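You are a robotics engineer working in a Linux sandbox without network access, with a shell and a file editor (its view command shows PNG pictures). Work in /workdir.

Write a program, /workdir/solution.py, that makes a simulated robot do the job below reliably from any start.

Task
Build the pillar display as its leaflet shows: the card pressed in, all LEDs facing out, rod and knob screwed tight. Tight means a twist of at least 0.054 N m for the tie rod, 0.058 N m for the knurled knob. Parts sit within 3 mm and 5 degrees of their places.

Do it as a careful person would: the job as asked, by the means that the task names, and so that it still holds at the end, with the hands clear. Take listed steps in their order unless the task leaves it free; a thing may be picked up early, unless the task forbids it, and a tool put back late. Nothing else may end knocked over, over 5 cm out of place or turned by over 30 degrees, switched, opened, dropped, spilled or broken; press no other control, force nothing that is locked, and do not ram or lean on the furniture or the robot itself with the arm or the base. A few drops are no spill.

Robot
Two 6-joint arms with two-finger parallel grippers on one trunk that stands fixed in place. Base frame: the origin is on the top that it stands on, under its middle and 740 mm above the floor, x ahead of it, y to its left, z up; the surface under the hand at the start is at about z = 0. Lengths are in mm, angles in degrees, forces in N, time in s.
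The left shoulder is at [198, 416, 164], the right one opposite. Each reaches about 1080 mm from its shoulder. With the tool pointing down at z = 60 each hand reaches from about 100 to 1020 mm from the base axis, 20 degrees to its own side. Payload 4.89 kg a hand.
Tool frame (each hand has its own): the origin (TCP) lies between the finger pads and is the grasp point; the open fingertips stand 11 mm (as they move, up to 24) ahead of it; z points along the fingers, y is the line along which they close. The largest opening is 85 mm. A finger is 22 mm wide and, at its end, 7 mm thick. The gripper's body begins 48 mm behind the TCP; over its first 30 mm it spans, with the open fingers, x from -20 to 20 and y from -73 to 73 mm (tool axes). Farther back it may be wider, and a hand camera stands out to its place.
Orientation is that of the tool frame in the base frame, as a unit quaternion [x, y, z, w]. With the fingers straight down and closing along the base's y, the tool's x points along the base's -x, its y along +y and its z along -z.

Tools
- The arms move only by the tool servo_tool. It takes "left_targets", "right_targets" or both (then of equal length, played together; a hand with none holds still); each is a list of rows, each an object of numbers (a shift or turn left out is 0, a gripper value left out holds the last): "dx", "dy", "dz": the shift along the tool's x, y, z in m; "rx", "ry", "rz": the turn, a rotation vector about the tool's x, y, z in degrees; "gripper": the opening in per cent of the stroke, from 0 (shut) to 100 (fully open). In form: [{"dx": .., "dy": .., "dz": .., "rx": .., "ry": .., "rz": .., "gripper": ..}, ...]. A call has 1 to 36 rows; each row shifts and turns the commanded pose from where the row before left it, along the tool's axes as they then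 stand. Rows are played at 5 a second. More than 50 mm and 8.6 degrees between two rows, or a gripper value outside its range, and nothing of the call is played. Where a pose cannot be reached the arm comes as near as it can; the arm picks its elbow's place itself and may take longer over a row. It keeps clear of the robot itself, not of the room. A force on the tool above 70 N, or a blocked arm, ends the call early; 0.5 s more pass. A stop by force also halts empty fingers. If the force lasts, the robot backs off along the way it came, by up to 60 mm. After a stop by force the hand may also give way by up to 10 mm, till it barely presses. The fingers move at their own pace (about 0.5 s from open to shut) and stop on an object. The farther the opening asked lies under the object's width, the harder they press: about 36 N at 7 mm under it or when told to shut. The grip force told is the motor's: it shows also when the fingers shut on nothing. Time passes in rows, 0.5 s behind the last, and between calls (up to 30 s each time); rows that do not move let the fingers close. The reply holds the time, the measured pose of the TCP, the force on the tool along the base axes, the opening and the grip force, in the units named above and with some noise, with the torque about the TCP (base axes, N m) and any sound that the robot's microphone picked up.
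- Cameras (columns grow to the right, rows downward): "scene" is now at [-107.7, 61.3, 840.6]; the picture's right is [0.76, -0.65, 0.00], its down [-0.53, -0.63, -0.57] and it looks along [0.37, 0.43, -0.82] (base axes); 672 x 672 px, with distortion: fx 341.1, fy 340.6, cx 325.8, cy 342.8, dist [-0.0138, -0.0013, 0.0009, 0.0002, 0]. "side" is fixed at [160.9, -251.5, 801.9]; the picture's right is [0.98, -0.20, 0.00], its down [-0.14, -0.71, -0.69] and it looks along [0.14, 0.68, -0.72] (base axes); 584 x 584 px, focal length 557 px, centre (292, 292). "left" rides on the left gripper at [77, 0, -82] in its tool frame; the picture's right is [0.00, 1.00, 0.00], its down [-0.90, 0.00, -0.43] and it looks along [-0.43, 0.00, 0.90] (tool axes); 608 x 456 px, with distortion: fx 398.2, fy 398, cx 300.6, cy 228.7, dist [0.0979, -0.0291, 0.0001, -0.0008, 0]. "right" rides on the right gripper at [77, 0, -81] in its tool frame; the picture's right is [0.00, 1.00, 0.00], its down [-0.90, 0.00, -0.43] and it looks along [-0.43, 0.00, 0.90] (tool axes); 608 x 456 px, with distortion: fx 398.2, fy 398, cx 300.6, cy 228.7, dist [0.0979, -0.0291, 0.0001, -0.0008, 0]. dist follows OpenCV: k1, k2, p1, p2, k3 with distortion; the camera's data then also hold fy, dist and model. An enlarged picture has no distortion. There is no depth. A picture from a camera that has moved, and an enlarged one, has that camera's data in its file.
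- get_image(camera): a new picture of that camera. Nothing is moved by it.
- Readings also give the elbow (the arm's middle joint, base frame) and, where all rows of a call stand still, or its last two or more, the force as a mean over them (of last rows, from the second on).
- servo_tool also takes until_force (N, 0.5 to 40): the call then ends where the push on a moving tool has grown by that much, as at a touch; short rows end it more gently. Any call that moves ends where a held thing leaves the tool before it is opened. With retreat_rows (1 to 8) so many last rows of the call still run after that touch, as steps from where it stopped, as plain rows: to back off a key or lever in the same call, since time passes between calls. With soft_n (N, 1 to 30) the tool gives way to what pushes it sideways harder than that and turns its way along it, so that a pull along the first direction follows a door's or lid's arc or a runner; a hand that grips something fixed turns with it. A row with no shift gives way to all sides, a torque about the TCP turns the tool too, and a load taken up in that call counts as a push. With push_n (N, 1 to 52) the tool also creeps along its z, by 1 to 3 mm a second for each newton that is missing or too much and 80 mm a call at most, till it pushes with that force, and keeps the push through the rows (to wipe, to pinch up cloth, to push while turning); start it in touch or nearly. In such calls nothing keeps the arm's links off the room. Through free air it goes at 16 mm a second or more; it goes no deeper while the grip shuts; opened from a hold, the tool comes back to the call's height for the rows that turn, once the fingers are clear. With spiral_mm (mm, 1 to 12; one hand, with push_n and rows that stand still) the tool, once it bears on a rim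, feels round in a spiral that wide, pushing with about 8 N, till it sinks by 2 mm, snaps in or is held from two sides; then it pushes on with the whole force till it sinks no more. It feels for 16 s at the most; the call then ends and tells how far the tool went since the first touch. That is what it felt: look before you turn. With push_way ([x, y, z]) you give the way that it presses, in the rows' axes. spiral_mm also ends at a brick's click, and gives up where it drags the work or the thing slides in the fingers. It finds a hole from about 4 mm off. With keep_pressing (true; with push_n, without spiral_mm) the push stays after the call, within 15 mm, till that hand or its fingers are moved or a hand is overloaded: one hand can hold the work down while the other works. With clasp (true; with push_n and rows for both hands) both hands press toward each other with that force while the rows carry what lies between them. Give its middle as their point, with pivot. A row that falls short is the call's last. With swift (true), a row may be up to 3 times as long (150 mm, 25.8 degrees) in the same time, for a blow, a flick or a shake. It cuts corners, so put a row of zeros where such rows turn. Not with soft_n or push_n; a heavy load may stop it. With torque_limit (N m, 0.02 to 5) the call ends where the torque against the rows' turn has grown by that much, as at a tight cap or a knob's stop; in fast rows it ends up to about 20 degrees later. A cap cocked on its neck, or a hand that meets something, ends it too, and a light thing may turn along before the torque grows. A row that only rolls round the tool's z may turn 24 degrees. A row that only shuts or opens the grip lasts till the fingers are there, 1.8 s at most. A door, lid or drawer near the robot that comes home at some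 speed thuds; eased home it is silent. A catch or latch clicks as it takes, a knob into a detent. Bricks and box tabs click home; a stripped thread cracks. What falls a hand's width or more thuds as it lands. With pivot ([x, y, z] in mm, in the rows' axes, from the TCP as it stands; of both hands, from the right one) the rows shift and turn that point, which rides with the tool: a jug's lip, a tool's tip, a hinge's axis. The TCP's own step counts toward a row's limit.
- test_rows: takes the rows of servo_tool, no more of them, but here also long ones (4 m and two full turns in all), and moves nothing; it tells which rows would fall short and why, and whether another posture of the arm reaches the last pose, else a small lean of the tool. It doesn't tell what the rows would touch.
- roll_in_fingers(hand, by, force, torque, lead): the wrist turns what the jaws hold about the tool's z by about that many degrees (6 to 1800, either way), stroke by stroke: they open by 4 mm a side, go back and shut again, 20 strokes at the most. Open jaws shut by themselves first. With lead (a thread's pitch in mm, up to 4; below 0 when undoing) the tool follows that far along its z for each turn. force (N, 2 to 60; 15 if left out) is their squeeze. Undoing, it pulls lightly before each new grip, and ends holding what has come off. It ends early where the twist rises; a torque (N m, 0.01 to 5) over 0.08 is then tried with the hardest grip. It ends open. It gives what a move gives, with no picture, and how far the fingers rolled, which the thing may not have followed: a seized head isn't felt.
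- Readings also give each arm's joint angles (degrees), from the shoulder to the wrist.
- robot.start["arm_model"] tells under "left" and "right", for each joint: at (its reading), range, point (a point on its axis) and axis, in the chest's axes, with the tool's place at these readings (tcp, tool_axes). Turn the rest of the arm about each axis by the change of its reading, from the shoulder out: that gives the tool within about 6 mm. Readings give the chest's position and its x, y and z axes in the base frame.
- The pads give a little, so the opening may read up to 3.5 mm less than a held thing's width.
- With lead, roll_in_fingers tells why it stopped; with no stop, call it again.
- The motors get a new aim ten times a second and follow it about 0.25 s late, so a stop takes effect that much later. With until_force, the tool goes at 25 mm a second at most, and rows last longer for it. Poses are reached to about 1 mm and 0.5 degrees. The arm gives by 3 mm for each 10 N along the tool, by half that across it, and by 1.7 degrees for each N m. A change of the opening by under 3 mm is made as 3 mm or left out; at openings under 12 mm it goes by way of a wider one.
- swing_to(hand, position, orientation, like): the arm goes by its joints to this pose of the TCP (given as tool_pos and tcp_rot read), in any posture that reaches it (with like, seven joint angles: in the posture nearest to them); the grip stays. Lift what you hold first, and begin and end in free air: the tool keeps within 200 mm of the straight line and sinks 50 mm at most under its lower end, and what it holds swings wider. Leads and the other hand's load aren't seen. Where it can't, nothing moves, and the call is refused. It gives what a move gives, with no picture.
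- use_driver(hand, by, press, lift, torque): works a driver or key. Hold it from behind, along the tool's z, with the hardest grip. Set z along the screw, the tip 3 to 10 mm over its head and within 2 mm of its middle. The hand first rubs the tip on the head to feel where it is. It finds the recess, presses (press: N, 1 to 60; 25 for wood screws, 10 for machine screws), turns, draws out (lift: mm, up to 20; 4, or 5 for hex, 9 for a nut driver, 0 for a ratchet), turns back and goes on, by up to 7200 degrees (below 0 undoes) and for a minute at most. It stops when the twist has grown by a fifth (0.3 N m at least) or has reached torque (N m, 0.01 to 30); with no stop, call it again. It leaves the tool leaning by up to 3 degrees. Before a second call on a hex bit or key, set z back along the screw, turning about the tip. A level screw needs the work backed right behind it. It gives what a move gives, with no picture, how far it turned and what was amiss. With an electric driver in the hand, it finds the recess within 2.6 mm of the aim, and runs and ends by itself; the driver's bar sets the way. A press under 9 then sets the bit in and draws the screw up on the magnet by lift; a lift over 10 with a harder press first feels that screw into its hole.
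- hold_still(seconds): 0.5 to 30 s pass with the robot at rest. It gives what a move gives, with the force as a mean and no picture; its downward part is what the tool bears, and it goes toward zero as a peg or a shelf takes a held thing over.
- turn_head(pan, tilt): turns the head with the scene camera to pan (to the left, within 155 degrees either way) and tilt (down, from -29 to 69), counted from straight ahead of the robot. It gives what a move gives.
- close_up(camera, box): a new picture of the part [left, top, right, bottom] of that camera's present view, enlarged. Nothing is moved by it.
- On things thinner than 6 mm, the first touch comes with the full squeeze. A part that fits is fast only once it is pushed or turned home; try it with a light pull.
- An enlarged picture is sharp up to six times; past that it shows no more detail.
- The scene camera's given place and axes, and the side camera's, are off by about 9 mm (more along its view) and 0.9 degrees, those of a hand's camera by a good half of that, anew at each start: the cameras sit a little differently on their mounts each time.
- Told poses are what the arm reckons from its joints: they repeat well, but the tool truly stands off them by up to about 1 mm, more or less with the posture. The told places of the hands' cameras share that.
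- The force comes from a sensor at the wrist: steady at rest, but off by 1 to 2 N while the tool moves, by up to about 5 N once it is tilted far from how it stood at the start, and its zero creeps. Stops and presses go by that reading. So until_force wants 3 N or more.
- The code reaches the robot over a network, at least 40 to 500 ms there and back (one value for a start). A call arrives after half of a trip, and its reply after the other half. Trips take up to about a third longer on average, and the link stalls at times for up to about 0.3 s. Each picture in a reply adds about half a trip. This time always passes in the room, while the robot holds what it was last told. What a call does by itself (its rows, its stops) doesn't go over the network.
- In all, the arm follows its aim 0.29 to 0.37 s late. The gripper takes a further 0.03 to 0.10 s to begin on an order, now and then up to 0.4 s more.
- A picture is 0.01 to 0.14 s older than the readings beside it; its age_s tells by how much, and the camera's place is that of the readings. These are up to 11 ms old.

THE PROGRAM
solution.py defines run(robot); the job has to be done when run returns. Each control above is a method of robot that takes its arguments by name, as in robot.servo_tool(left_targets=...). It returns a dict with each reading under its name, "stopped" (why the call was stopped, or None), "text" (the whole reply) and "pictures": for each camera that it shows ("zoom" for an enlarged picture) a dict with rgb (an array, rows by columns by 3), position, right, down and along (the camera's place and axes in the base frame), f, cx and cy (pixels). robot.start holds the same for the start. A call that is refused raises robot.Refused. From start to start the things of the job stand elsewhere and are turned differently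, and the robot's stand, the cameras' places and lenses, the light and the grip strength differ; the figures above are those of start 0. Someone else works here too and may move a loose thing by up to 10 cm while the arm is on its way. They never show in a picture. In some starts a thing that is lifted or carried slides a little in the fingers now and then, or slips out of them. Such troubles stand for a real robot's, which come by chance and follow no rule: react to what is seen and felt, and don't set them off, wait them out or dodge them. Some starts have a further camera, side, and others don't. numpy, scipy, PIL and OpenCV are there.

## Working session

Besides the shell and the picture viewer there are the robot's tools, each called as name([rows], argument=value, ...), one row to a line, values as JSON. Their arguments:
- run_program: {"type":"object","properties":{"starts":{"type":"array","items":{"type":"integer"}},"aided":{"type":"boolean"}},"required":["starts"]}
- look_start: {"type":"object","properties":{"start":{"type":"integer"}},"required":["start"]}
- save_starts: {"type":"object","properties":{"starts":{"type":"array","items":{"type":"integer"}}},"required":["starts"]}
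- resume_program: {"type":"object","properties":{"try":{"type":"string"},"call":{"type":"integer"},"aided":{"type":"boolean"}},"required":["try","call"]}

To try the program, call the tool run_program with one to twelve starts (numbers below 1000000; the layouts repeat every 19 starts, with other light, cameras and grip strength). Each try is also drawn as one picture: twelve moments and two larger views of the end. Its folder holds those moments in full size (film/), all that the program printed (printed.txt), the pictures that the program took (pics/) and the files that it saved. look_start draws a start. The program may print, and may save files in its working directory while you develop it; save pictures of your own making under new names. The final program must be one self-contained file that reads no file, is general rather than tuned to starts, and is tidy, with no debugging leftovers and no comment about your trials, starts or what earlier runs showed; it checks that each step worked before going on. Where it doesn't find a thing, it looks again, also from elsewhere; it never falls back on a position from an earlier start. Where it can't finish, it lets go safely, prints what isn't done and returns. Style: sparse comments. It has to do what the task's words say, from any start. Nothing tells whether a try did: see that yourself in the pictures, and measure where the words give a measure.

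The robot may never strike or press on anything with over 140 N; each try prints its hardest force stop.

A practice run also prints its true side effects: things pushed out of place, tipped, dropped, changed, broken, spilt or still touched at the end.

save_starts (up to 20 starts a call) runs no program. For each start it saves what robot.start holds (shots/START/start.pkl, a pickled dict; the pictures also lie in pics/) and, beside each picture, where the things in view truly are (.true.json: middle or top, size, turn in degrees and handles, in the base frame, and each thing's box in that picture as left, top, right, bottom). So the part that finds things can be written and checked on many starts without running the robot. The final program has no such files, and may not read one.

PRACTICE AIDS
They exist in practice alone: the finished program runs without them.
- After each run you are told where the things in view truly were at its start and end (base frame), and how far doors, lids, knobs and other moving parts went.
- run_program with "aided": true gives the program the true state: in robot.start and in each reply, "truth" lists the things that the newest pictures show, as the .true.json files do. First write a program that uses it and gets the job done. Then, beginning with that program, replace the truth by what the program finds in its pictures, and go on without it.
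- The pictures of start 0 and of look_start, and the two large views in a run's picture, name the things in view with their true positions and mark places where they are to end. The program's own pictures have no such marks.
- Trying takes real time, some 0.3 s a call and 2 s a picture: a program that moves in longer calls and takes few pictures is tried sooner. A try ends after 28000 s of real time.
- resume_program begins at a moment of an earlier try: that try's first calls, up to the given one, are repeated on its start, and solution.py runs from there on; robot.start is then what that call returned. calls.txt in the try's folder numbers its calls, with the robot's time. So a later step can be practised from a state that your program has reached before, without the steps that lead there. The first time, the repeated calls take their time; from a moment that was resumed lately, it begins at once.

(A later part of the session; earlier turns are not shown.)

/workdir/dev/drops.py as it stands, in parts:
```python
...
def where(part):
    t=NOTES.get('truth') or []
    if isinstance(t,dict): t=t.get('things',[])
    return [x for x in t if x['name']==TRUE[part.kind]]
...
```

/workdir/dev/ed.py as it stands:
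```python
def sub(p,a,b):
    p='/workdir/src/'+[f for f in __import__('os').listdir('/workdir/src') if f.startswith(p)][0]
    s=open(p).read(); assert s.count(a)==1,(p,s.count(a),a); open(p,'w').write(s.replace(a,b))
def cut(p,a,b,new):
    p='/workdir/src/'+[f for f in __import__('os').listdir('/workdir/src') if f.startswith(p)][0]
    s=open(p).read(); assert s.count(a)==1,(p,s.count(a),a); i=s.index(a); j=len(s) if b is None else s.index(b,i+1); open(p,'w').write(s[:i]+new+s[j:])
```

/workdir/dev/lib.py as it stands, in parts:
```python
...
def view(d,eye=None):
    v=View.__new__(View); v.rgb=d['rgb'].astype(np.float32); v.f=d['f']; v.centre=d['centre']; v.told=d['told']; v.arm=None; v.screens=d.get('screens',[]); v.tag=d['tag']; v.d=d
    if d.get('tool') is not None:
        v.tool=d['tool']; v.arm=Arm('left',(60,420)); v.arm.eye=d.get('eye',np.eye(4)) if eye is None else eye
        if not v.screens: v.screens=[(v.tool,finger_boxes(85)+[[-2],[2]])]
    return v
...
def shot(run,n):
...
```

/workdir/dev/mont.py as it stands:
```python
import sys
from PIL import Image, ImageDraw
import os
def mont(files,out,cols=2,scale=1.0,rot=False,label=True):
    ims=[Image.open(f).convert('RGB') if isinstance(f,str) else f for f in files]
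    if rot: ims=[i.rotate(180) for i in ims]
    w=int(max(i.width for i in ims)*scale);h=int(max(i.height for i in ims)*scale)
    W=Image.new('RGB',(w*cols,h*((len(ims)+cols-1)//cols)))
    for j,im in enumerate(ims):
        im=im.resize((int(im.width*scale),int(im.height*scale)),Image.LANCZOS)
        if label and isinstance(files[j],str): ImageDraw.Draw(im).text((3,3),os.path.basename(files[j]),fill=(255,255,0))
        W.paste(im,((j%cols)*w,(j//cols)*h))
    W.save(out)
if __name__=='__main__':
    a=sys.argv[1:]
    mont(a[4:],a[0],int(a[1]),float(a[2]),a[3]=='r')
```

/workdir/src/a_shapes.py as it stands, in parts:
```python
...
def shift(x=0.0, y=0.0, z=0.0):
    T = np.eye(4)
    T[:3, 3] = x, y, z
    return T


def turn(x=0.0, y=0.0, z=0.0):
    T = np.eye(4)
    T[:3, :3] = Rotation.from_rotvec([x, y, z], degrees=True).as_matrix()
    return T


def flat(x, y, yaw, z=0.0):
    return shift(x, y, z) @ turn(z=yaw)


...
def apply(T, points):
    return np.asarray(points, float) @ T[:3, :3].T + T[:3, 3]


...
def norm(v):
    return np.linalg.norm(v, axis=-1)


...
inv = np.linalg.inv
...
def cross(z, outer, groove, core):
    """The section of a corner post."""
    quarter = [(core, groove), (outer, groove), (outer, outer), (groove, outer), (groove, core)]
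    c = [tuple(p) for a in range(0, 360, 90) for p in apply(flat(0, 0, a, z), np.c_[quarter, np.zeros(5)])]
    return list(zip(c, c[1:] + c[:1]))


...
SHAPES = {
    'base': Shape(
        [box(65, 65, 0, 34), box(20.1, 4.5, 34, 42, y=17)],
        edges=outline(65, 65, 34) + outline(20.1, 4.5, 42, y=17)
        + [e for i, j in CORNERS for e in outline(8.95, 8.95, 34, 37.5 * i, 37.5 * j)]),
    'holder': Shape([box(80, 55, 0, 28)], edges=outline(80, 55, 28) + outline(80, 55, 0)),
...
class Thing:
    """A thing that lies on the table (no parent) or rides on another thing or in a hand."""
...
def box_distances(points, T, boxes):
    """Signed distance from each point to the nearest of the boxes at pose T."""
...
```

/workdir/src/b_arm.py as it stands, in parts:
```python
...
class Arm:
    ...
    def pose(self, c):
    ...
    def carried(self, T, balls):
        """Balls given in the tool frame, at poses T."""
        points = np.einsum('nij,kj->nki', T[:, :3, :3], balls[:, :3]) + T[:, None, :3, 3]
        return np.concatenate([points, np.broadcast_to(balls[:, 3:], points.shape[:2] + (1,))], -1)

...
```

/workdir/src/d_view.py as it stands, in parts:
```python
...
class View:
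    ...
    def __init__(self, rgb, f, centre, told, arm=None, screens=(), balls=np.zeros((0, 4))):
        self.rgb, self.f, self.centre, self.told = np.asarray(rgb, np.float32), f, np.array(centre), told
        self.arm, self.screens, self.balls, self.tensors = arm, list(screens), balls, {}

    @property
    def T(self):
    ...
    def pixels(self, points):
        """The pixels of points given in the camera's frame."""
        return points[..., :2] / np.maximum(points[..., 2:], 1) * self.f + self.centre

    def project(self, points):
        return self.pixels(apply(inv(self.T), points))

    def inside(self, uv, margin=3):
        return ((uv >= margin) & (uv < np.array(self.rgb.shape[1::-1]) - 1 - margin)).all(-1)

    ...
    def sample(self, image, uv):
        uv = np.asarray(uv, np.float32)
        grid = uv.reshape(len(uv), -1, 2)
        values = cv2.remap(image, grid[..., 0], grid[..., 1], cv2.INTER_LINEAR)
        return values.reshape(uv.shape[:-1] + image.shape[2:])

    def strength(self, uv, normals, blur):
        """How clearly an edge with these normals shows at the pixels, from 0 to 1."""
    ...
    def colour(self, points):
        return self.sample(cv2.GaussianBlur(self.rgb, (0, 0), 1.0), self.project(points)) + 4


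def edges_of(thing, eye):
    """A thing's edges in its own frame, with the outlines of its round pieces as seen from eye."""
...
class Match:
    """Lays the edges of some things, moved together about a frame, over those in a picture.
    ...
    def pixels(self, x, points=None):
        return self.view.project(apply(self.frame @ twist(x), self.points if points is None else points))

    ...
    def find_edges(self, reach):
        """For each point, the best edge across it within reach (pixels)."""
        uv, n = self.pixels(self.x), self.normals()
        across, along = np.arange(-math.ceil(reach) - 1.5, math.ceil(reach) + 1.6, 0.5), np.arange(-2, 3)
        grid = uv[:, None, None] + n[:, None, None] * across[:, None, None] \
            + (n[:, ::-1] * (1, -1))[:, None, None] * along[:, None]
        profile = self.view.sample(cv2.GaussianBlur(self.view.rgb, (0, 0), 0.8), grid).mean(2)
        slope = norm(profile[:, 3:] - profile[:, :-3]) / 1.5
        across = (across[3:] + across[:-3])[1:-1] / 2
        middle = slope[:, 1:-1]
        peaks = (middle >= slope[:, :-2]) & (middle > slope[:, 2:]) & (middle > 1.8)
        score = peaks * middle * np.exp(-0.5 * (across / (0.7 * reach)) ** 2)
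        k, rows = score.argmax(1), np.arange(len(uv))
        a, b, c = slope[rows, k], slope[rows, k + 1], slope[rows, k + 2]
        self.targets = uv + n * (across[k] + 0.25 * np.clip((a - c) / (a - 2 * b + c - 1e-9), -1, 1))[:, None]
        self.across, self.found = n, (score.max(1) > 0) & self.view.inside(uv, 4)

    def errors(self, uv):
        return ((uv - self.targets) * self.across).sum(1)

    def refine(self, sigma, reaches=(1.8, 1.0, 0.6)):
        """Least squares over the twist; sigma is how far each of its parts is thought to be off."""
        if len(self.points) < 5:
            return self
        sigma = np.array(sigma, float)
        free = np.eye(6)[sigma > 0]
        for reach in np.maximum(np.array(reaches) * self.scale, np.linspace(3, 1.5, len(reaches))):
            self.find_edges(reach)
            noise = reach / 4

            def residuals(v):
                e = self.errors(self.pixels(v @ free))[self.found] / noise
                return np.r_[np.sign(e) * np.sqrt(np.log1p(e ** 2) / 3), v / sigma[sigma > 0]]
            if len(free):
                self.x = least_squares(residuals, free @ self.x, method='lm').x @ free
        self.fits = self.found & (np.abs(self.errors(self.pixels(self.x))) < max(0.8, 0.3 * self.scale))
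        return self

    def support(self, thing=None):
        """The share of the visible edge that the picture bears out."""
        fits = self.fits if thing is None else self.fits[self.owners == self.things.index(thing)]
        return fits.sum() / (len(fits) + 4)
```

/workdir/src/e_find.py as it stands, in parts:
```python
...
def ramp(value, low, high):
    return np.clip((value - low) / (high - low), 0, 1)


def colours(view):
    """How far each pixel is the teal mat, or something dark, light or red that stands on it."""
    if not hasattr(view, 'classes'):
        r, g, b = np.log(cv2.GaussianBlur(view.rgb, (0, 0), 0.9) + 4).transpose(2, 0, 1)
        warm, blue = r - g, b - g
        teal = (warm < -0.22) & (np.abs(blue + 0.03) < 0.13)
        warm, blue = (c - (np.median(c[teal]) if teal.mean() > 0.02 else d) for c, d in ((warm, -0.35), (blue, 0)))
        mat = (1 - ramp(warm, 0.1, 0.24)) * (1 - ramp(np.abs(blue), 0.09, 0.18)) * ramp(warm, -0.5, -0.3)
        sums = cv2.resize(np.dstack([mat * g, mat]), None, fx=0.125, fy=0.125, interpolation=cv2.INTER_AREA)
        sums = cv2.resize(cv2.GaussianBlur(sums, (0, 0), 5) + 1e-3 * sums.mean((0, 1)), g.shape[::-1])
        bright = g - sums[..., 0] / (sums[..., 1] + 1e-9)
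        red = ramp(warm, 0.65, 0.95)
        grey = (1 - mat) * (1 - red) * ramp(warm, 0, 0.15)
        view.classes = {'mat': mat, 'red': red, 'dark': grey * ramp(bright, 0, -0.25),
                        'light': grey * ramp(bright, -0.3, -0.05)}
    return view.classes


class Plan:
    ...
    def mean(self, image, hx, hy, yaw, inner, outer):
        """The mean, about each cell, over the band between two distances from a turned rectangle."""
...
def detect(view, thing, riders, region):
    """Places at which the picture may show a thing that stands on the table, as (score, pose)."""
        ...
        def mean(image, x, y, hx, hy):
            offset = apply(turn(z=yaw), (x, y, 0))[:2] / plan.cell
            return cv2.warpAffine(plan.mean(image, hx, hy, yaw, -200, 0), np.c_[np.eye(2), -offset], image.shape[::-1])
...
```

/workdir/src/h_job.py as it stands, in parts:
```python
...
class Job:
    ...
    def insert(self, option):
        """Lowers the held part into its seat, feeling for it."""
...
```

View /tmp/a.png

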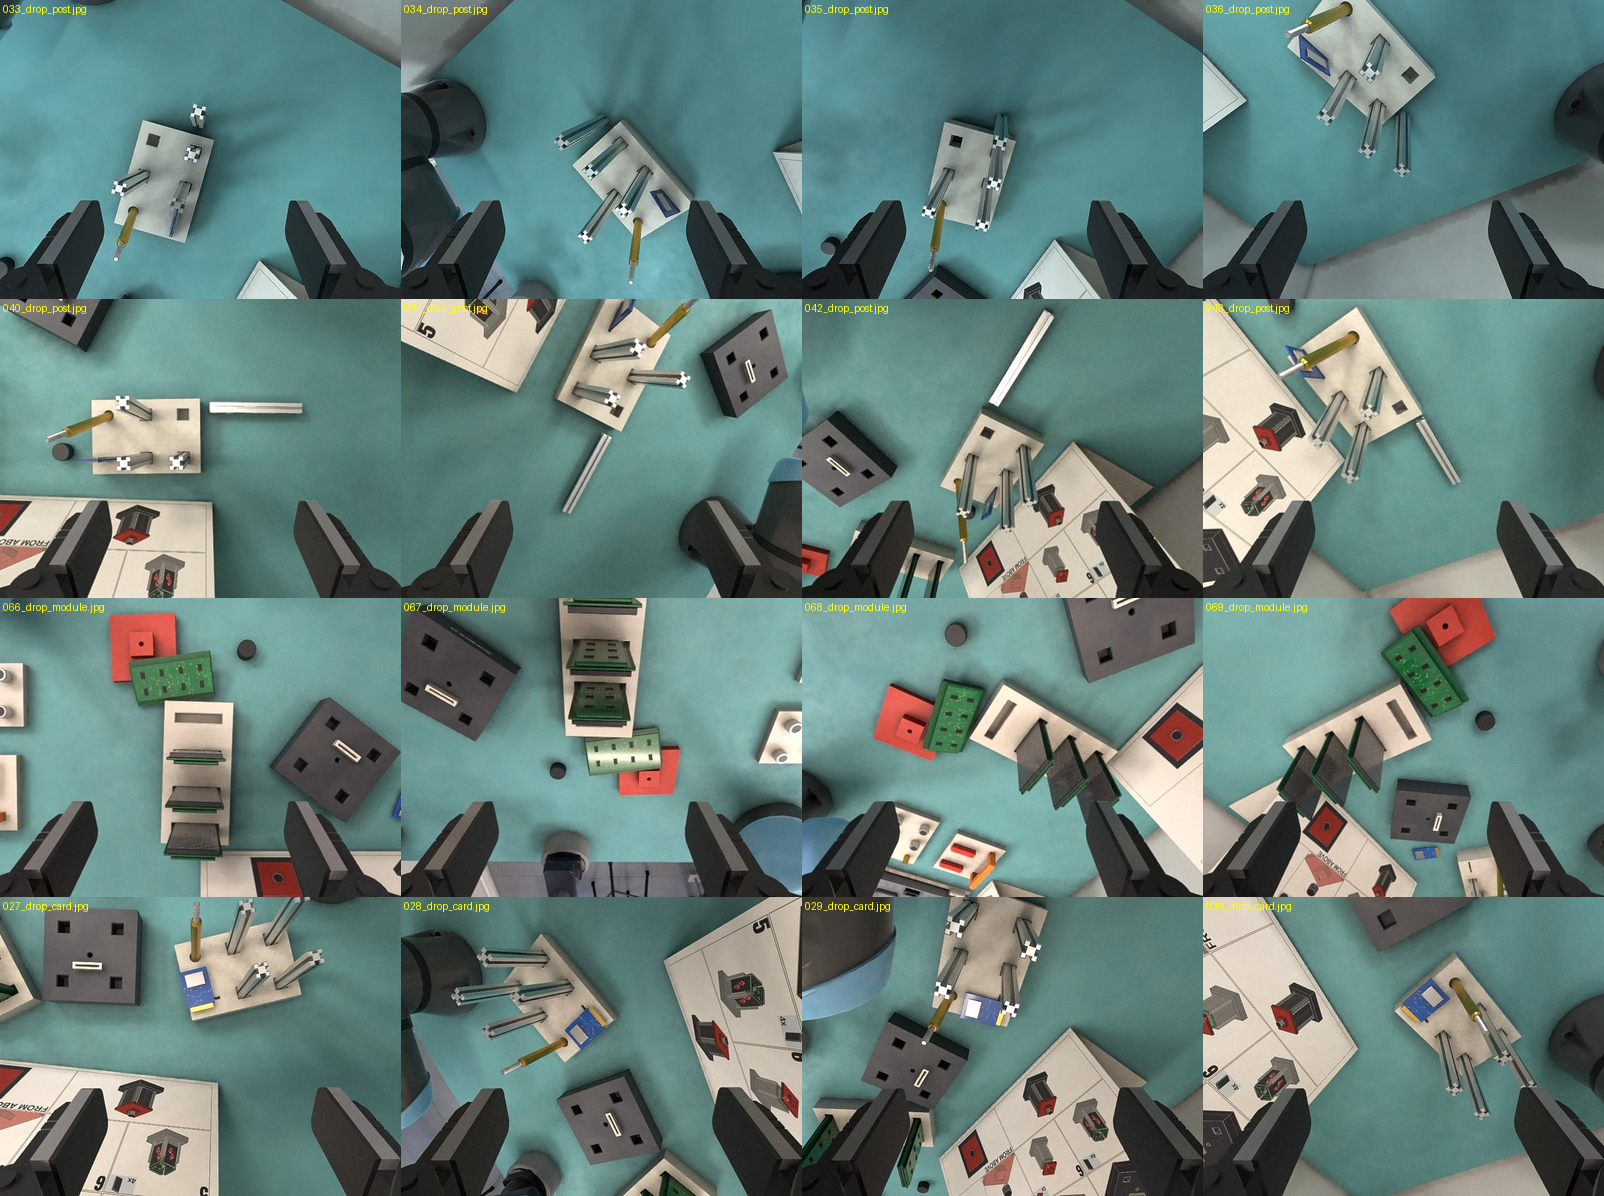

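```bash
cd /workdir && cat dev/ed.py && python3 - <<'E'
import sys; sys.path.insert(0,'dev')
from ed import *
# joint refine
cut('d','    def refine(self, sigma','    def support(','''    def refine(self, sigma, reaches=(1.8, 1.0, 0.6)):
        refine([self], sigma, reaches)
        return self

''')
open('src/d_view.py','a').write('''

def refine(matches, sigma, reaches=(1.8, 1.0, 0.6)):
    """Least squares over the twist that the matches share; sigma is how far each of its parts is thought to be off."""
    matches, sigma = [m for m in matches if len(m.points) >= 5], np.array(sigma, float)
    free = np.eye(6)[sigma > 0]
    for reach, least in zip(reaches, np.linspace(3, 1.5, len(reaches))):
        spans = [max(reach * m.scale, least) for m in matches]
        for m, span in zip(matches, spans):
            m.find_edges(span)

        def residuals(v):
            e = np.concatenate([4 * m.errors(m.pixels(v @ free))[m.found] / span for m, span in zip(matches, spans)])
            return np.r_[np.sign(e) * np.sqrt(np.log1p(e ** 2) / 3), v / sigma[sigma > 0]]
        if matches and len(free):
            x = least_squares(residuals, free @ matches[0].x, method='lm').x @ free
            for m in matches:
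                m.x = x.copy()
    for m in matches:
        m.fits = m.found & (np.abs(m.errors(m.pixels(m.x))) < max(0.8, 0.3 * m.scale))
''')
sub('d','''        self.arm, self.screens, self.balls, self.tensors = arm, list(screens), balls, {}
''','''        self.arm, self.screens, self.balls, self.tensors = arm, list(screens), balls, {}
        self.smooth = cv2.GaussianBlur(self.rgb, (0, 0), 0.8)
''')
sub('d','self.view.sample(cv2.GaussianBlur(self.view.rgb, (0, 0), 0.8), grid)','self.view.sample(self.view.smooth, grid)')
sub('d','self.sample(cv2.GaussianBlur(self.rgb, (0, 0), 1.0), self.project(points))','self.sample(self.smooth, self.project(points))')
E
cat > dev/stray_data.py <<'E'
import sys,glob,re; sys.path.insert(0,'/workdir/dev')
from lib import *
TRUE={'card':'player card','rod':'tie rod','post':'corner post','module':'narrow led module','cap':'pillar cap','knob':'knurled knob'}
def cases(pat='034*'):
  for d in sorted(glob.glob('/workdir/runs/'+pat)):
    for l in open(d+'/log.txt'):
        w=l.split()
        if w[1]=='drop' and w[3]=='3':
            n=int(w[-1][1:]); run=d.split('/')[-1]; S=[shot(run,k) for k in range(n-3,n+1)]
            v,th,ch,D=S[-1]; kind=w[2]; tr={}
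            for s in S:
                t=s[3]['truth']; t=t.get('things',[]) if isinstance(t,dict) else t
                for x in t:
                    if x['name']==TRUE[kind] and all(norm(np.array(x['centre'])-apply(q.T,q.shape.bounds.mean(0)))>9 for q in th if q.kind==kind): tr[tuple(x['centre'])]=x
            yield run,n,kind,[s[0] for s in S],th,D['extra'],list(tr.values())
E
python3 - <<'E'
import sys; sys.path.insert(0,'/workdir/dev')
from stray_data import *
ims=[]
for run,n,kind,views,th,x,tr in cases():
    if (run[-2:],n) in (('45',14),('47',31),('47',24),('52',43),('45',64),('47',69),('52',137),('51',58),('52',107)):
        for v in views[:2]:
            c=np.array(tr[0]['centre']); uv=v.project(c); im=cv2.getRectSubPix(v.rgb,(180,180),tuple(uv))
            ims.append(Image.fromarray(np.clip(cv2.resize(im,None,fx=1.4,fy=1.4)*1.3,0,255).astype(np.uint8)))
mont(ims,'/tmp/a.png',6)
E
```

```text
def sub(p,a,b):
    p='/workdir/src/'+[f for f in __import__('os').listdir('/workdir/src') if f.startswith(p)][0]
    s=open(p).read(); assert s.count(a)==1,(p,s.count(a),a); open(p,'w').write(s.replace(a,b))
def cut(p,a,b,new):
    p='/workdir/src/'+[f for f in __import__('os').listdir('/workdir/src') if f.startswith(p)][0]
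    s=open(p).read(); assert s.count(a)==1,(p,s.count(a),a); i=s.index(a); j=len(s) if b is None else s.index(b,i+1); open(p,'w').write(s[:i]+new+s[j:])
```

View /tmp/a.png

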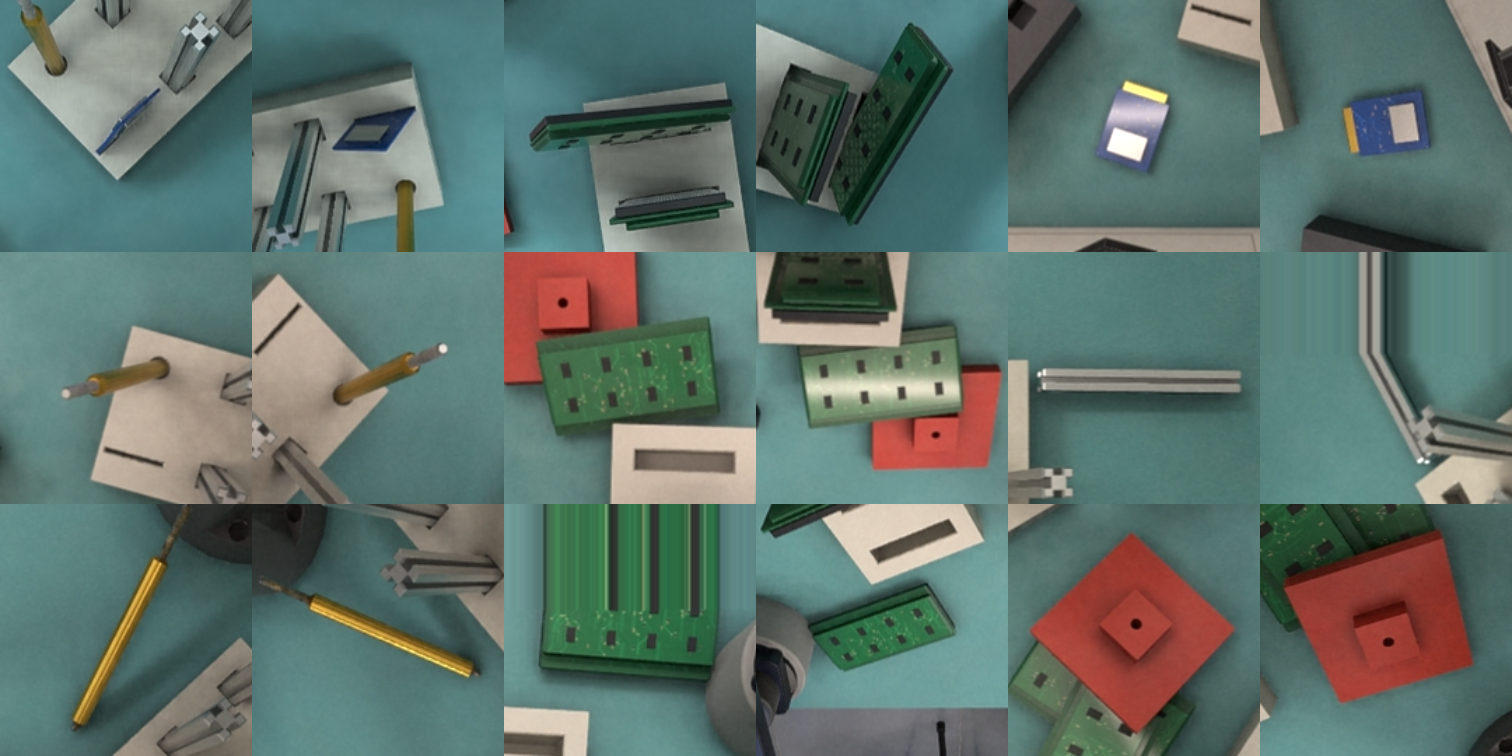

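```bash
cd /workdir && python3 - <<'E'
import sys; sys.path.insert(0,'dev')
from ed import *
sub('e','''                        'light': grey * ramp(bright, -0.3, -0.05)}
''','''                        'light': grey * ramp(bright, -0.3, -0.05), 'blue': ramp(blue, 0.12, 0.3),
                        'green': ramp(blue, -0.1, -0.25) * ramp(warm, 0.4, 0.25),
                        'brass': ramp(blue, -0.3, -0.5) * ramp(warm, 0.25, 0.4)}
''')
sub('d','''        values = cv2.remap(image, grid[..., 0], grid[..., 1], cv2.INTER_LINEAR)
''','''        values = np.concatenate([cv2.remap(image, part[..., 0], part[..., 1], cv2.INTER_LINEAR)
                                 for part in np.array_split(grid, len(grid) // 30000 + 1)])
''')
E
cat > src/e_stray.py <<'E'


# ---------------------------------------------------------------- finding a part that has fallen

def lattice(xs, ys, zs):
    return np.array(list(itertools.product(xs, ys, zs)), float)


# Long edges by which a part is hooked onto a line in space.
GUIDES = {
    'card': [((20, 0, 7), (20, 0, 59)), ((-20, 0, 59), (20, 0, 59))],
    'rod': [((r, 0, 7), (r, 0, 123)) for r in (3, 7, 12)],
    'post': [((7.5, y, 2), (7.5, y, 139)) for y in (7.5, 2.1)],
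    'module': [((x, y, z), (x, y, 120 - z)) for x, y, z in ((29.4, -6.5, 0), (33, 0, 1.3), (24.5, 6.5, 2))]
    + [((-29.4, -6.5, 120), (29.4, -6.5, 120)), ((-24.5, 6.5, 118), (24.5, 6.5, 118))],
    'cap': [((49.5, -49.5, z), (49.5, 49.5, z)) for z in (0, 12)],
}
# Colours on a part: where they are, and on which face along y (0 for any).
MARKS = {
    'card': [('blue', lattice((-16, 16), (0,), (14, 28, 42, 54)), 0), ('brass', lattice((-8, 8), (0,), (3.5,)), 0)],
    'rod': [('brass', lattice((0,), (0,), range(12, 120, 15)), 0)],
    'post': [],
    'module': [('green', lattice((-20, 0, 20), (6.5,), (6, 33, 60, 87, 114)), 1),
               ('dark', lattice((-24, 0, 24), (-6.5,), (6, 33, 60, 87, 114)), -1)],
    'cap': [('red', lattice((-42, 0, 42), (-42, 42), (6,)), 0)],
    'knob': [('dark', lattice((-7, 7), (-7, 7), (5, 12)), 0)],
}


def unit(v):
    return v / np.maximum(norm(v), 1e-9)[..., None]


def placed(poses, points):
    return np.einsum('nij,kj->nki', poses[:, :3, :3], points) + poses[:, None, :3, 3]


def segments(view):
    """The straight edges in a picture, each as the rays to its two ends."""
    r, g, b = np.log(view.rgb + 15).transpose(2, 0, 1)
    images = (33 * (r + g + b) - 290, 128 + 110 * (r - g), 128 + 110 * (b - g))
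    found = [cv2.createLineSegmentDetector().detect(np.clip(image, 0, 255).astype(np.uint8))[0] for image in images]
    uv = np.concatenate([f.reshape(-1, 2, 2) for f in found if f is not None] or [np.zeros((0, 2, 2))])
    uv = uv[norm(uv[:, 1] - uv[:, 0]) > 16]
    return np.concatenate([(uv - view.centre) / view.f, np.ones((len(uv), 2, 1))], -1) @ view.T[:3, :3].T


def edge_strength(views, points, tangents, blur):
    """How clearly edges through the points show, on the whole, in the views that take them in."""
    total = count = 0
    for view in views:
        uv = view.project(points)
        normals = unit(view.project(points + tangents) - uv)[..., ::-1] * (-1, 1)
        total, count = total + view.strength(uv, normals, blur) * view.inside(uv), count + view.inside(uv)
    return (total / (count + 0.5)).mean(-1)


def distances(points, things):
    return np.min([box_distances(points, t.T, t.shape.boxes) for t in things], 0)


def strange_lines(views, things, centre, count=50):
    """The clearest straight edges in space that belong to none of the things."""
    rays, lines = [segments(view) for view in views], []
    for i, j in itertools.combinations(range(len(views)), 2):
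        a, b = views[i].T[:3, 3], views[j].T[:3, 3]
        planes = [unit(np.cross(rays[k][:, 0], rays[k][:, 1])) for k in (i, j)]
        p, q = np.nonzero(np.abs(planes[0] @ planes[1].T) < 0.98)
        ends = np.concatenate([
            eye + r * (((other - eye) @ n.T)[:, None] / (np.einsum('nkj,nj->nk', r, n) + 1e-12))[..., None]
            for eye, other, r, n in ((a, b, rays[i][p], planes[1][q]), (b, a, rays[j][q], planes[0][p]))], 1)
        along = np.einsum('nkj,nj->nk', ends, unit(ends[:, 1] - ends[:, 0]))
        shared = np.minimum(along[:, 1], along[:, 2:].max(1)) - np.maximum(along[:, 0], along[:, 2:].min(1))
        ends = np.take_along_axis(ends, along.argsort(1)[:, [0, 3], None], 1)
        length = np.ptp(along, axis=1)
        lines.append(ends[(shared > 0.5 * length) & (length > 25) & (length < 165) & (ends[..., 2].min(1) > -5)
                          & (ends[..., 2].max(1) < 230) & (norm(ends.mean(1)[:, :2] - centre) < 330)])
    lines = np.concatenate(lines)
    points = lines[:, :1] + np.linspace(0.05, 0.95, 10)[:, None] * (lines[:, 1:] - lines[:, :1])
    score = edge_strength(views, points, unit(lines[:, 1:] - lines[:, :1]), 1.25) if len(lines) else np.zeros(0)
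    score *= np.sqrt(norm(lines[:, 1] - lines[:, 0])) * (distances(points, things) > 1.5).mean(1) ** 2
    chosen = []
    while len(chosen) < count and score.any():
        chosen.append(lines[score.argmax()])
        score[np.minimum(norm(lines - chosen[-1]).max(1), norm(lines - chosen[-1][::-1]).max(1)) < 4] = 0
    return chosen


def frame_on(a, b):
    """A frame midway between two points, with z along them."""
    T, z = shift(*(a + b) / 2), unit(b - a)
    x = unit(np.cross(z, (0.13, 0.57, 0.81)))
    T[:3, :3] = np.c_[x, np.cross(z, x), z]
    return T


def hooked(kind, line):
    """Poses of a part that lay one of its long edges along the line."""
    rolls, poses = np.array([turn(z=a) for a in range(0, 360, 5 if kind in ('card', 'module', 'cap') else 20)]), []
    for guide in np.array(GUIDES[kind], float):
        spare = (norm(guide[1] - guide[0]) - norm(line[1] - line[0])) / 2
        for ends, along in itertools.product((line, line[::-1]), (0,) if spare < 3 else (-spare, spare)):
            poses += [frame_on(*ends) @ shift(z=along) @ rolls @ inv(frame_on(*guide))] if spare > -6 else []
    return np.concatenate(poses or [np.zeros((0, 4, 4))])


def knob_poses(things, centre):
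    """Poses of the knob, standing or lying, on the table and on top of the things."""
    spots = lattice(*[np.arange(c - 250, c + 250, 4) for c in centre], (0,))
    for thing in things:
        for low, high in thing.shape.boxes:
            over = (np.abs(apply(inv(thing.T), spots) - (low + high) / 2) < (high - low) / 2)[:, :2].all(1)
            spots[over, 2] = np.maximum(spots[over, 2], thing.T[2, 3] + high[2])
    ways = [np.eye(4)] + [flat(0, 0, a, 13.6) @ turn(y=90) @ shift(z=-8.5) for a in range(0, 180, 30)]
    poses = np.repeat(np.array(ways)[None], len(spots), 0)
    poses[..., :3, 3] += spots[:, None]
    return poses.reshape(-1, 4, 4)


def colour_score(views, kind, poses):
    """How far a part at each pose shows its colours, from 0 to 1."""
    total, count = np.full(len(poses), 0.5), np.ones(len(poses))
    for view, (colour, points, face) in itertools.product(views, MARKS[kind]):
        uv = view.project(placed(poses, points))
        facing = face * (unit(view.T[:3, 3] - poses[:, :3, 3]) * poses[:, :3, 1]).sum(1) >= 0.3 * abs(face)
        seen = view.inside(uv) & facing[:, None]
        total += (view.sample(colours(view)[colour].astype(np.float32), uv) * seen).sum(1)
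        count += seen.sum(1)
    return total / count


def resting(shape, poses, things):
    """Which poses are borne by the table or a thing, and sunk into neither."""
    low, high = shape.bounds
    corners = placed(poses, lattice(*zip(low, high)))
    good = corners[..., 2].min(1) > -5
    core = placed(poses[good], lattice((0,), (0,), np.linspace(0.3, 0.7, 3) * high[2]))
    skin = placed(poses[good], lattice(*np.linspace(low, high, 3).T))
    good[good] = (distances(core, things).min(1) > 0) & (np.minimum(distances(skin, things), skin[..., 2]).min(1) < 7)
    return good


def likely_poses(views, part, things, centre, count=24):
    """Poses that a fallen part may have, the likeliest first."""
    kind, shape = part.kind, part.shape
    poses = knob_poses(things, centre) if kind == 'knob' else np.concatenate(
        [hooked(kind, line) for line in strange_lines(views, things, centre)] + [np.zeros((0, 4, 4))])
    poses = poses[resting(shape, poses, things)]
    if not len(poses):
        return []
    score = colour_score(views, kind, poses)
    poses, score = poses[score >= 0.6 * score.max()], score[score >= 0.6 * score.max()]
    edges = [(a, b, round(norm(b - a) / 14 + 0.3)) for a, b in shape.edges]
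    spots = np.array([(a + (b - a) * (k + 0.5) / n, unit(b - a)) for a, b, n in edges for k in range(n)])
    if len(spots):
        score *= np.concatenate([
            edge_strength(views, placed(some, spots[:, 0]), placed(some, spots[:, 1]) - some[:, None, :3, 3], 1.5)
            for some in np.array_split(poses, len(poses) // 2000 + 1)])
    marks, chosen = placed(poses, lattice((0,), (0,), (0, shape.height)) + shape.bounds[1] * (0, 1, 0) * (kind == 'module')), []
    while len(chosen) < count and score.any():
        k = score.argmax()
        chosen.append(poses[k])
        score[norm(marks - marks[k]).max(1) < 6] = 0
    return chosen


def settle(views, part, T, things, rough=True):
    """Fits a part near pose T to all the views; gives how well it shows, from 0 to 1, and the pose."""
    ghost, sigma = Thing(part.kind, T), (4, 4, 4, 4, 4, 0 if part.shape.rounds else 8)
    for reaches in ((4, 3, 2), (1.8, 1.0, 0.6))[not rough:]:
        matches = [Match(view, [ghost], ghost.T @ shift(z=part.shape.height / 2), things) for view in views]
        refine(matches, sigma, reaches)
        ghost.local = max(matches, key=lambda m: len(m.points)).change @ ghost.T
    support = sum(m.fits.sum() for m in matches) / (sum(len(m.fits) for m in matches) + 30)
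    colour = colour_score(views, part.kind, ghost.T[None])[0] if MARKS[part.kind] else 1
    return support * (0.4 + 0.6 * colour) * resting(part.shape, ghost.T[None], things)[0], ghost.T
E
cat > dev/stray_test.py <<'E'
import sys; sys.path.insert(0,'/workdir/dev')
from stray_data import *
only=sys.argv[1:]; ims=[]; bad=0;N=0
for run,n,kind,views,th,x,tr in cases():
    if only and kind not in only and f'{run[-2:]}_{n}' not in only: continue
    t0=time.time(); part=Thing(kind,np.eye(4)); c=x['fell'][:2,3]
    P=likely_poses(views,part,th,c); t1=time.time()
    R=[settle(views,part,T,th) for T in P+[x['home']]]; out=[]
    for k,(s,T) in enumerate(R):
        mid=apply(T,part.shape.bounds.mean(0)); t=min(tr,key=lambda t:norm(t['centre']-mid)); tilt=math.degrees(math.acos(T[2,2]))
        dt=abs(tilt-t['tilt']) if kind not in('post','module') else min(abs(tilt-t['tilt']),abs(180-tilt-t['tilt']))
        out.append((s,k,norm(t['centre']-mid),dt,T))
    out.sort(key=lambda o:-o[0]); ok=lambda o:o[2]<3.5 and o[3]<4
    w=[o for o in out if not ok(o)]; g=[o for o in out if ok(o)]; N+=1; bad+=not ok(out[0])
    f=lambda L:'none' if not L else f'{L[0][0]:.2f} k{L[0][1]} d{L[0][2]:.1f} a{L[0][3]:.1f}'
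    far=[o for o in w if o[2]>25]
    print(run[-2:],n,kind,'OK ' if ok(out[0]) else 'BAD','good',f(g),'| wrong',f(w),'| far',f(far)[:4],f'{t1-t0:.0f}+{time.time()-t1:.0f}s',flush=True)
    if not ok(out[0]):
        for v in views:
            part.local=out[0][4]; im=lines(v,apply(part.T,edges_of(part,v.T[:3,3]))); ims.append(Image.fromarray(im))
print(bad,N)
if ims: mont(ims[:16],'/tmp/a.png',4,0.66)
E
python3 dev/stray_test.py
```

```text
45 14 card BAD good none | wrong 0.00 k0 d8.9 a21.9 | far none 1+0s
45 36 post OK  good 0.77 k0 d0.5 a0.1 | wrong 0.45 k10 d6.1 a0.6 | far 0.34 1+6s
45 51 post OK  good 0.79 k6 d0.4 a0.2 | wrong 0.52 k17 d6.8 a0.2 | far 0.15 1+6s
45 64 module OK  good 0.68 k0 d1.0 a0.2 | wrong 0.54 k9 d7.6 a0.6 | far 0.24 3+8s
45 72 module OK  good 0.67 k1 d0.4 a0.5 | wrong 0.45 k15 d7.5 a1.3 | far 0.15 3+8s
45 87 post OK  good 0.78 k1 d0.6 a0.1 | wrong 0.55 k19 d8.0 a0.0 | far 0.32 1+5s
45 103 module OK  good 0.71 k1 d0.4 a0.0 | wrong 0.54 k12 d5.0 a0.3 | far 0.15 2+8s
45 118 cap OK  good 0.87 k0 d0.4 a0.2 | wrong 0.67 k13 d3.0 a166.1 | far 0.09 1+5s
47 24 card BAD good none | wrong 0.00 k0 d100.8 a85.2 | far 0.00 1+0s
47 31 rod OK  good 0.70 k1 d0.8 a0.2 | wrong 0.58 k16 d5.0 a0.2 | far none 1+5s
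47 46 post OK  good 0.74 k1 d0.8 a0.0 | wrong 0.48 k0 d4.0 a0.6 | far 0.46 1+6s
47 61 post OK  good 0.69 k1 d1.1 a0.2 | wrong 0.50 k14 d18.6 a0.8 | far 0.11 1+6s
47 69 module BAD good none | wrong 0.40 k1 d9.5 a1.0 | far 0.33 2+8s
47 95 post OK  good 0.74 k3 d0.6 a0.1 | wrong 0.58 k6 d3.9 a0.3 | far 0.22 1+6s
47 113 module OK  good 0.67 k1 d0.5 a0.3 | wrong 0.50 k2 d7.6 a1.4 | far 0.11 3+8s
51 21 card BAD good none | wrong 0.00 k0 d7.1 a17.1 | far none 1+0s
51 28 rod OK  good 0.36 k2 d2.7 a0.8 | wrong 0.35 k3 d11.3 a1.2 | far 0.00 1+4s
51 43 post OK  good 0.63 k3 d2.8 a0.3 | wrong 0.56 k2 d3.8 a0.2 | far 0.18 1+7s
51 58 post BAD good none | wrong 0.59 k0 d9.2 a0.4 | far 0.54 1+5s
51 76 module BAD good none | wrong 0.41 k0 d7.1 a1.0 | far 0.29 2+7s
51 87 module BAD good none | wrong 0.57 k0 d3.7 a0.2 | far 0.23 2+7s
51 102 post BAD good 0.46 k5 d3.2 a0.2 | wrong 0.60 k14 d7.9 a0.1 | far 0.20 1+6s
51 120 module OK  good 0.53 k0 d3.1 a0.3 | wrong 0.46 k2 d9.1 a1.5 | far 0.17 2+7s
51 135 cap OK  good 0.56 k0 d2.9 a0.5 | wrong 0.50 k2 d4.1 a177.7 | far 0.08 1+5s
52 30 card BAD good none | wrong 0.00 k0 d19.7 a89.6 | far none 1+0s
52 43 rod BAD good 0.00 k0 d2.6 a1.5 | wrong 0.49 k6 d12.8 a0.5 | far 0.28 1+6s
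52 58 post OK  good 0.54 k0 d0.6 a0.7 | wrong 0.52 k15 d11.6 a0.5 | far 0.52 1+6s
52 71 post OK  good 0.74 k10 d0.8 a0.1 | wrong 0.54 k4 d145.8 a88.8 | far 0.54 1+6s
52 89 module OK  good 0.68 k6 d1.9 a1.8 | wrong 0.50 k17 d4.5 a1.2 | far 0.33 2+8s
52 107 module OK  good 0.66 k21 d1.6 a1.4 | wrong 0.56 k20 d5.6 a1.9 | far 0.09 2+7s
52 122 post OK  good 0.67 k0 d1.3 a1.3 | wrong 0.52 k13 d5.6 a5.2 | far 0.36 1+5s
52 130 module OK  good 0.63 k1 d2.0 a3.2 | wrong 0.53 k9 d6.0 a0.5 | far 0.36 2+7s
52 137 cap OK  good 0.88 k10 d0.9 a0.3 | wrong 0.61 k8 d3.0 a152.1 | far 0.20 1+4s
10 33
```

```bash
cd /workdir && grep -E " eye | pin | cal " runs/034_start51/log.txt | cut -c1-140 | head -16; python3 - <<'E'
import sys; sys.path.insert(0,'/workdir/dev')
from stray_data import *
for run,n,kind,views,th,x,tr in cases():
    if kind!='card': continue
    L=strange_lines(views,th,x['fell'][:2,3]); c=np.array(tr[0]['centre'])
    print(run,n,c,len(L),[ (np.round(l.mean(0)-c).tolist(),round(norm(l[1]-l[0]))) for l in L if norm(l.mean(0)-c)<40],[t.kind for t in th if t.kind=='card'])
    P=np.concatenate([hooked(kind,l) for l in L]); print(len(P), resting(SHAPES[kind],P,th).sum())
E
```

```text
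119 cal base n=194 s=0.88 [-0.87 -7.93 -5.93  0.3   0.12 -0.34] #8
123 cal base n=188 s=0.79 [ 4.21 -5.64 -7.02  0.06 -0.36 -0.4 ] #9
127 cal base n=208 s=0.89 [ 5.56 -2.7  -6.17  0.27 -0.41 -0.32] #10
130 cal base n=177 s=0.74 [ 1.25  2.06 -8.07  0.52 -0.46 -0.39] #11
134 cal base n=208 s=0.90 [-2.44  1.69 -6.17  0.75 -0.04 -0.32] #12
134 eye left 5 [-0.04 -0.52 -7.4   0.38 -0.39  0.19 -0.05 -3.16 -0.05 -0.62] 0.22
162 pin card 0.00 [ 1.17  2.94  0.12  0.1  -0.04  0.75] TRUE [ 0.9 -1.8  0.1] tilt 1 n=62 s=0.68 [ 1.16  2.9   0.12  0.1  -0.04  0.75] #16
206 pin rod 0.00 [ 0.48  1.38  0.06  1.61 -0.86 -0.  ] TRUE [ 1.8 -0.1  0.4] tilt 3 n=100 s=0.80 [ 0.12  0.19  0.03  0.1  -0.06  0.  ] #23
248 pin post 0.00 [-0.12 -1.35 -0.06 -0.17  0.21 -0.03] TRUE [1.9 0.3 0.4] tilt 0 n=118 s=0.95 [-0.03 -1.27 -0.06 -0.17  0.21 -0.03] #30
273 pin post 0.00 [ 0.24  0.18  0.13 -0.21 -0.06  1.78] TRUE [1.8 0.7 0.6] tilt 0 n=120 s=0.95 [ 0.21  0.27  0.13 -0.21 -0.06  1.78] #34
298 pin post 0.00 [-0.17 -0.57 -0.12 -0.01  0.07 -0.53] TRUE [2.8 0.2 0.2] tilt 0 n=112 s=0.96 [-0.14 -0.56 -0.12 -0.01  0.07 -0.53] #38
341 pin post 0.00 [ 0.17 -0.23  0.13 -0.22  0.19 -0.06] TRUE [1.6 0.4 0.6] tilt 0 n=118 s=0.95 [ 0.25 -0.14  0.13 -0.22  0.19 -0.06] #45
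366 pin post 0.00 [-0.56 -0.7  -0.01 -0.01  0.04  2.02] TRUE [2.3 0.  0.2] tilt 0 n=112 s=0.96 [-0.54 -0.69 -0.01 -0.01  0.04  2.02] #49
391 pin post 0.00 [ 0.59  0.36  0.06 -0.04 -0.03 -2.01] TRUE [2.8 0.5 0.4] tilt 0 n=117 s=0.94 [ 0.57  0.37  0.06 -0.04 -0.03 -2.01] #53
435 pin module 0.76 [ 0.11  1.33  0.18  0.35  0.17 -0.48] TRUE [ 2.7 -2.4 -0.2] tilt 0 n=174 s=0.70 [ 0.18  1.18  0.18  0.35  0.17 -0.48] #6
435 pin module -0.66 [ -0.24   1.45   0.26  -0.12  -0.72 179.57] TRUE [-3.3  2.4 -0.3] tilt 0 n=174 s=0.63 [ 0.27 -1.26  0.26 -0.46  0.07 -0
034_start45 14 [378. 134.  41.] 50 [] []
0 0
034_start47 24 [453. 256.   4.] 50 [] []
0 0
034_start51 21 [462. 190.  41.] 50 [] []
0 0
034_start52 30 [269. 215.  32.] 50 [] []
0 0
```

```bash
cd /workdir && python3 - <<'E'
import sys; sys.path.insert(0,'dev')
from ed import *
import os
os.rename('src/e_stray.py','src/ee_stray.py')
sub('ee','''def strange_lines(views, things, centre, count=50):
    """The clearest straight edges in space that belong to none of the things."""
    rays, lines = [segments(view) for view in views], []
''','''def strange_lines(views, part, things, centre, count=50):
    """The clearest straight edges in space that belong to none of the things and might be the part's."""
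    rays, lines, longest = [segments(view) for view in views], [], np.ptp(part.shape.bounds, axis=0).max() + 8
''')
sub('ee','(length > 25) & (length < 165)','(length > 25) & (length < longest)')
sub('ee','''    score = edge_strength(views, points, unit(lines[:, 1:] - lines[:, :1]), 1.25) if len(lines) else np.zeros(0)
    score *= np.sqrt(norm(lines[:, 1] - lines[:, 0])) * (distances(points, things) > 1.5).mean(1) ** 2
''','''    if not len(lines):
        return []
    score = edge_strength(views, points, unit(lines[:, 1:] - lines[:, :1]), 1.25)
    score *= np.sqrt(norm(lines[:, 1] - lines[:, 0])) * (distances(points, things) > 1.5).mean(1) ** 2
    for view in views if MARKS[part.kind] else ():
        own = np.max([colours(view)[mark[0]] for mark in MARKS[part.kind]], 0).astype(np.float32)
        uv = view.project(points)
        score *= 0.5 + 0.5 * np.where(view.inside(uv), view.sample(cv2.dilate(own, np.ones((7, 7))), uv), 0.7).mean(1)
''')
sub('ee','strange_lines(views, things, centre)]','strange_lines(views, part, things, centre)]')
sub('ee','(distances(core, things).min(1) > 0)','(distances(core, things).max(1) > 0)')
E
ls src; sed -i "s/sub(p,a,b):/sub(p,a,b):\n    p={'e':'e_'}.get(p,p)/; s/cut(p,a,b,new):/cut(p,a,b,new):\n    p={'e':'e_'}.get(p,p)/" dev/ed.py; python3 dev/stray_test.py card rod 47_69 51_76 51_58
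```

```text
a_shapes.py
b_arm.py
c_plan.py
d_view.py
e_find.py
ee_stray.py
f_rig.py
g_sight.py
h_job.py
45 14 card BAD good 0.31 k13 d1.1 a0.3 | wrong 0.31 k4 d13.0 a41.7 | far none 3+7s
47 24 card OK  good 0.67 k1 d0.3 a1.3 | wrong 0.51 k13 d6.6 a1.5 | far 0.07 2+6s
47 31 rod OK  good 0.70 k11 d1.0 a0.1 | wrong 0.58 k8 d5.0 a0.2 | far none 1+5s
47 69 module OK  good 0.58 k5 d1.5 a0.4 | wrong 0.44 k6 d3.8 a0.0 | far 0.13 4+8s
51 21 card BAD good 0.25 k14 d3.5 a1.1 | wrong 0.27 k7 d3.8 a1.4 | far none 3+7s
51 28 rod OK  good 0.38 k0 d1.8 a1.9 | wrong 0.38 k3 d8.6 a1.9 | far 0.00 1+6s
51 58 post BAD good none | wrong 0.59 k0 d9.2 a0.4 | far 0.54 1+5s
51 76 module BAD good 0.47 k18 d3.0 a2.9 | wrong 0.47 k4 d6.0 a3.6 | far 0.28 4+7s
52 30 card OK  good 0.64 k1 d1.3 a0.1 | wrong 0.63 k7 d3.0 a5.7 | far none 2+5s
52 43 rod BAD good 0.00 k0 d2.6 a1.5 | wrong 0.49 k6 d12.8 a0.5 | far 0.31 1+5s
5 10
```

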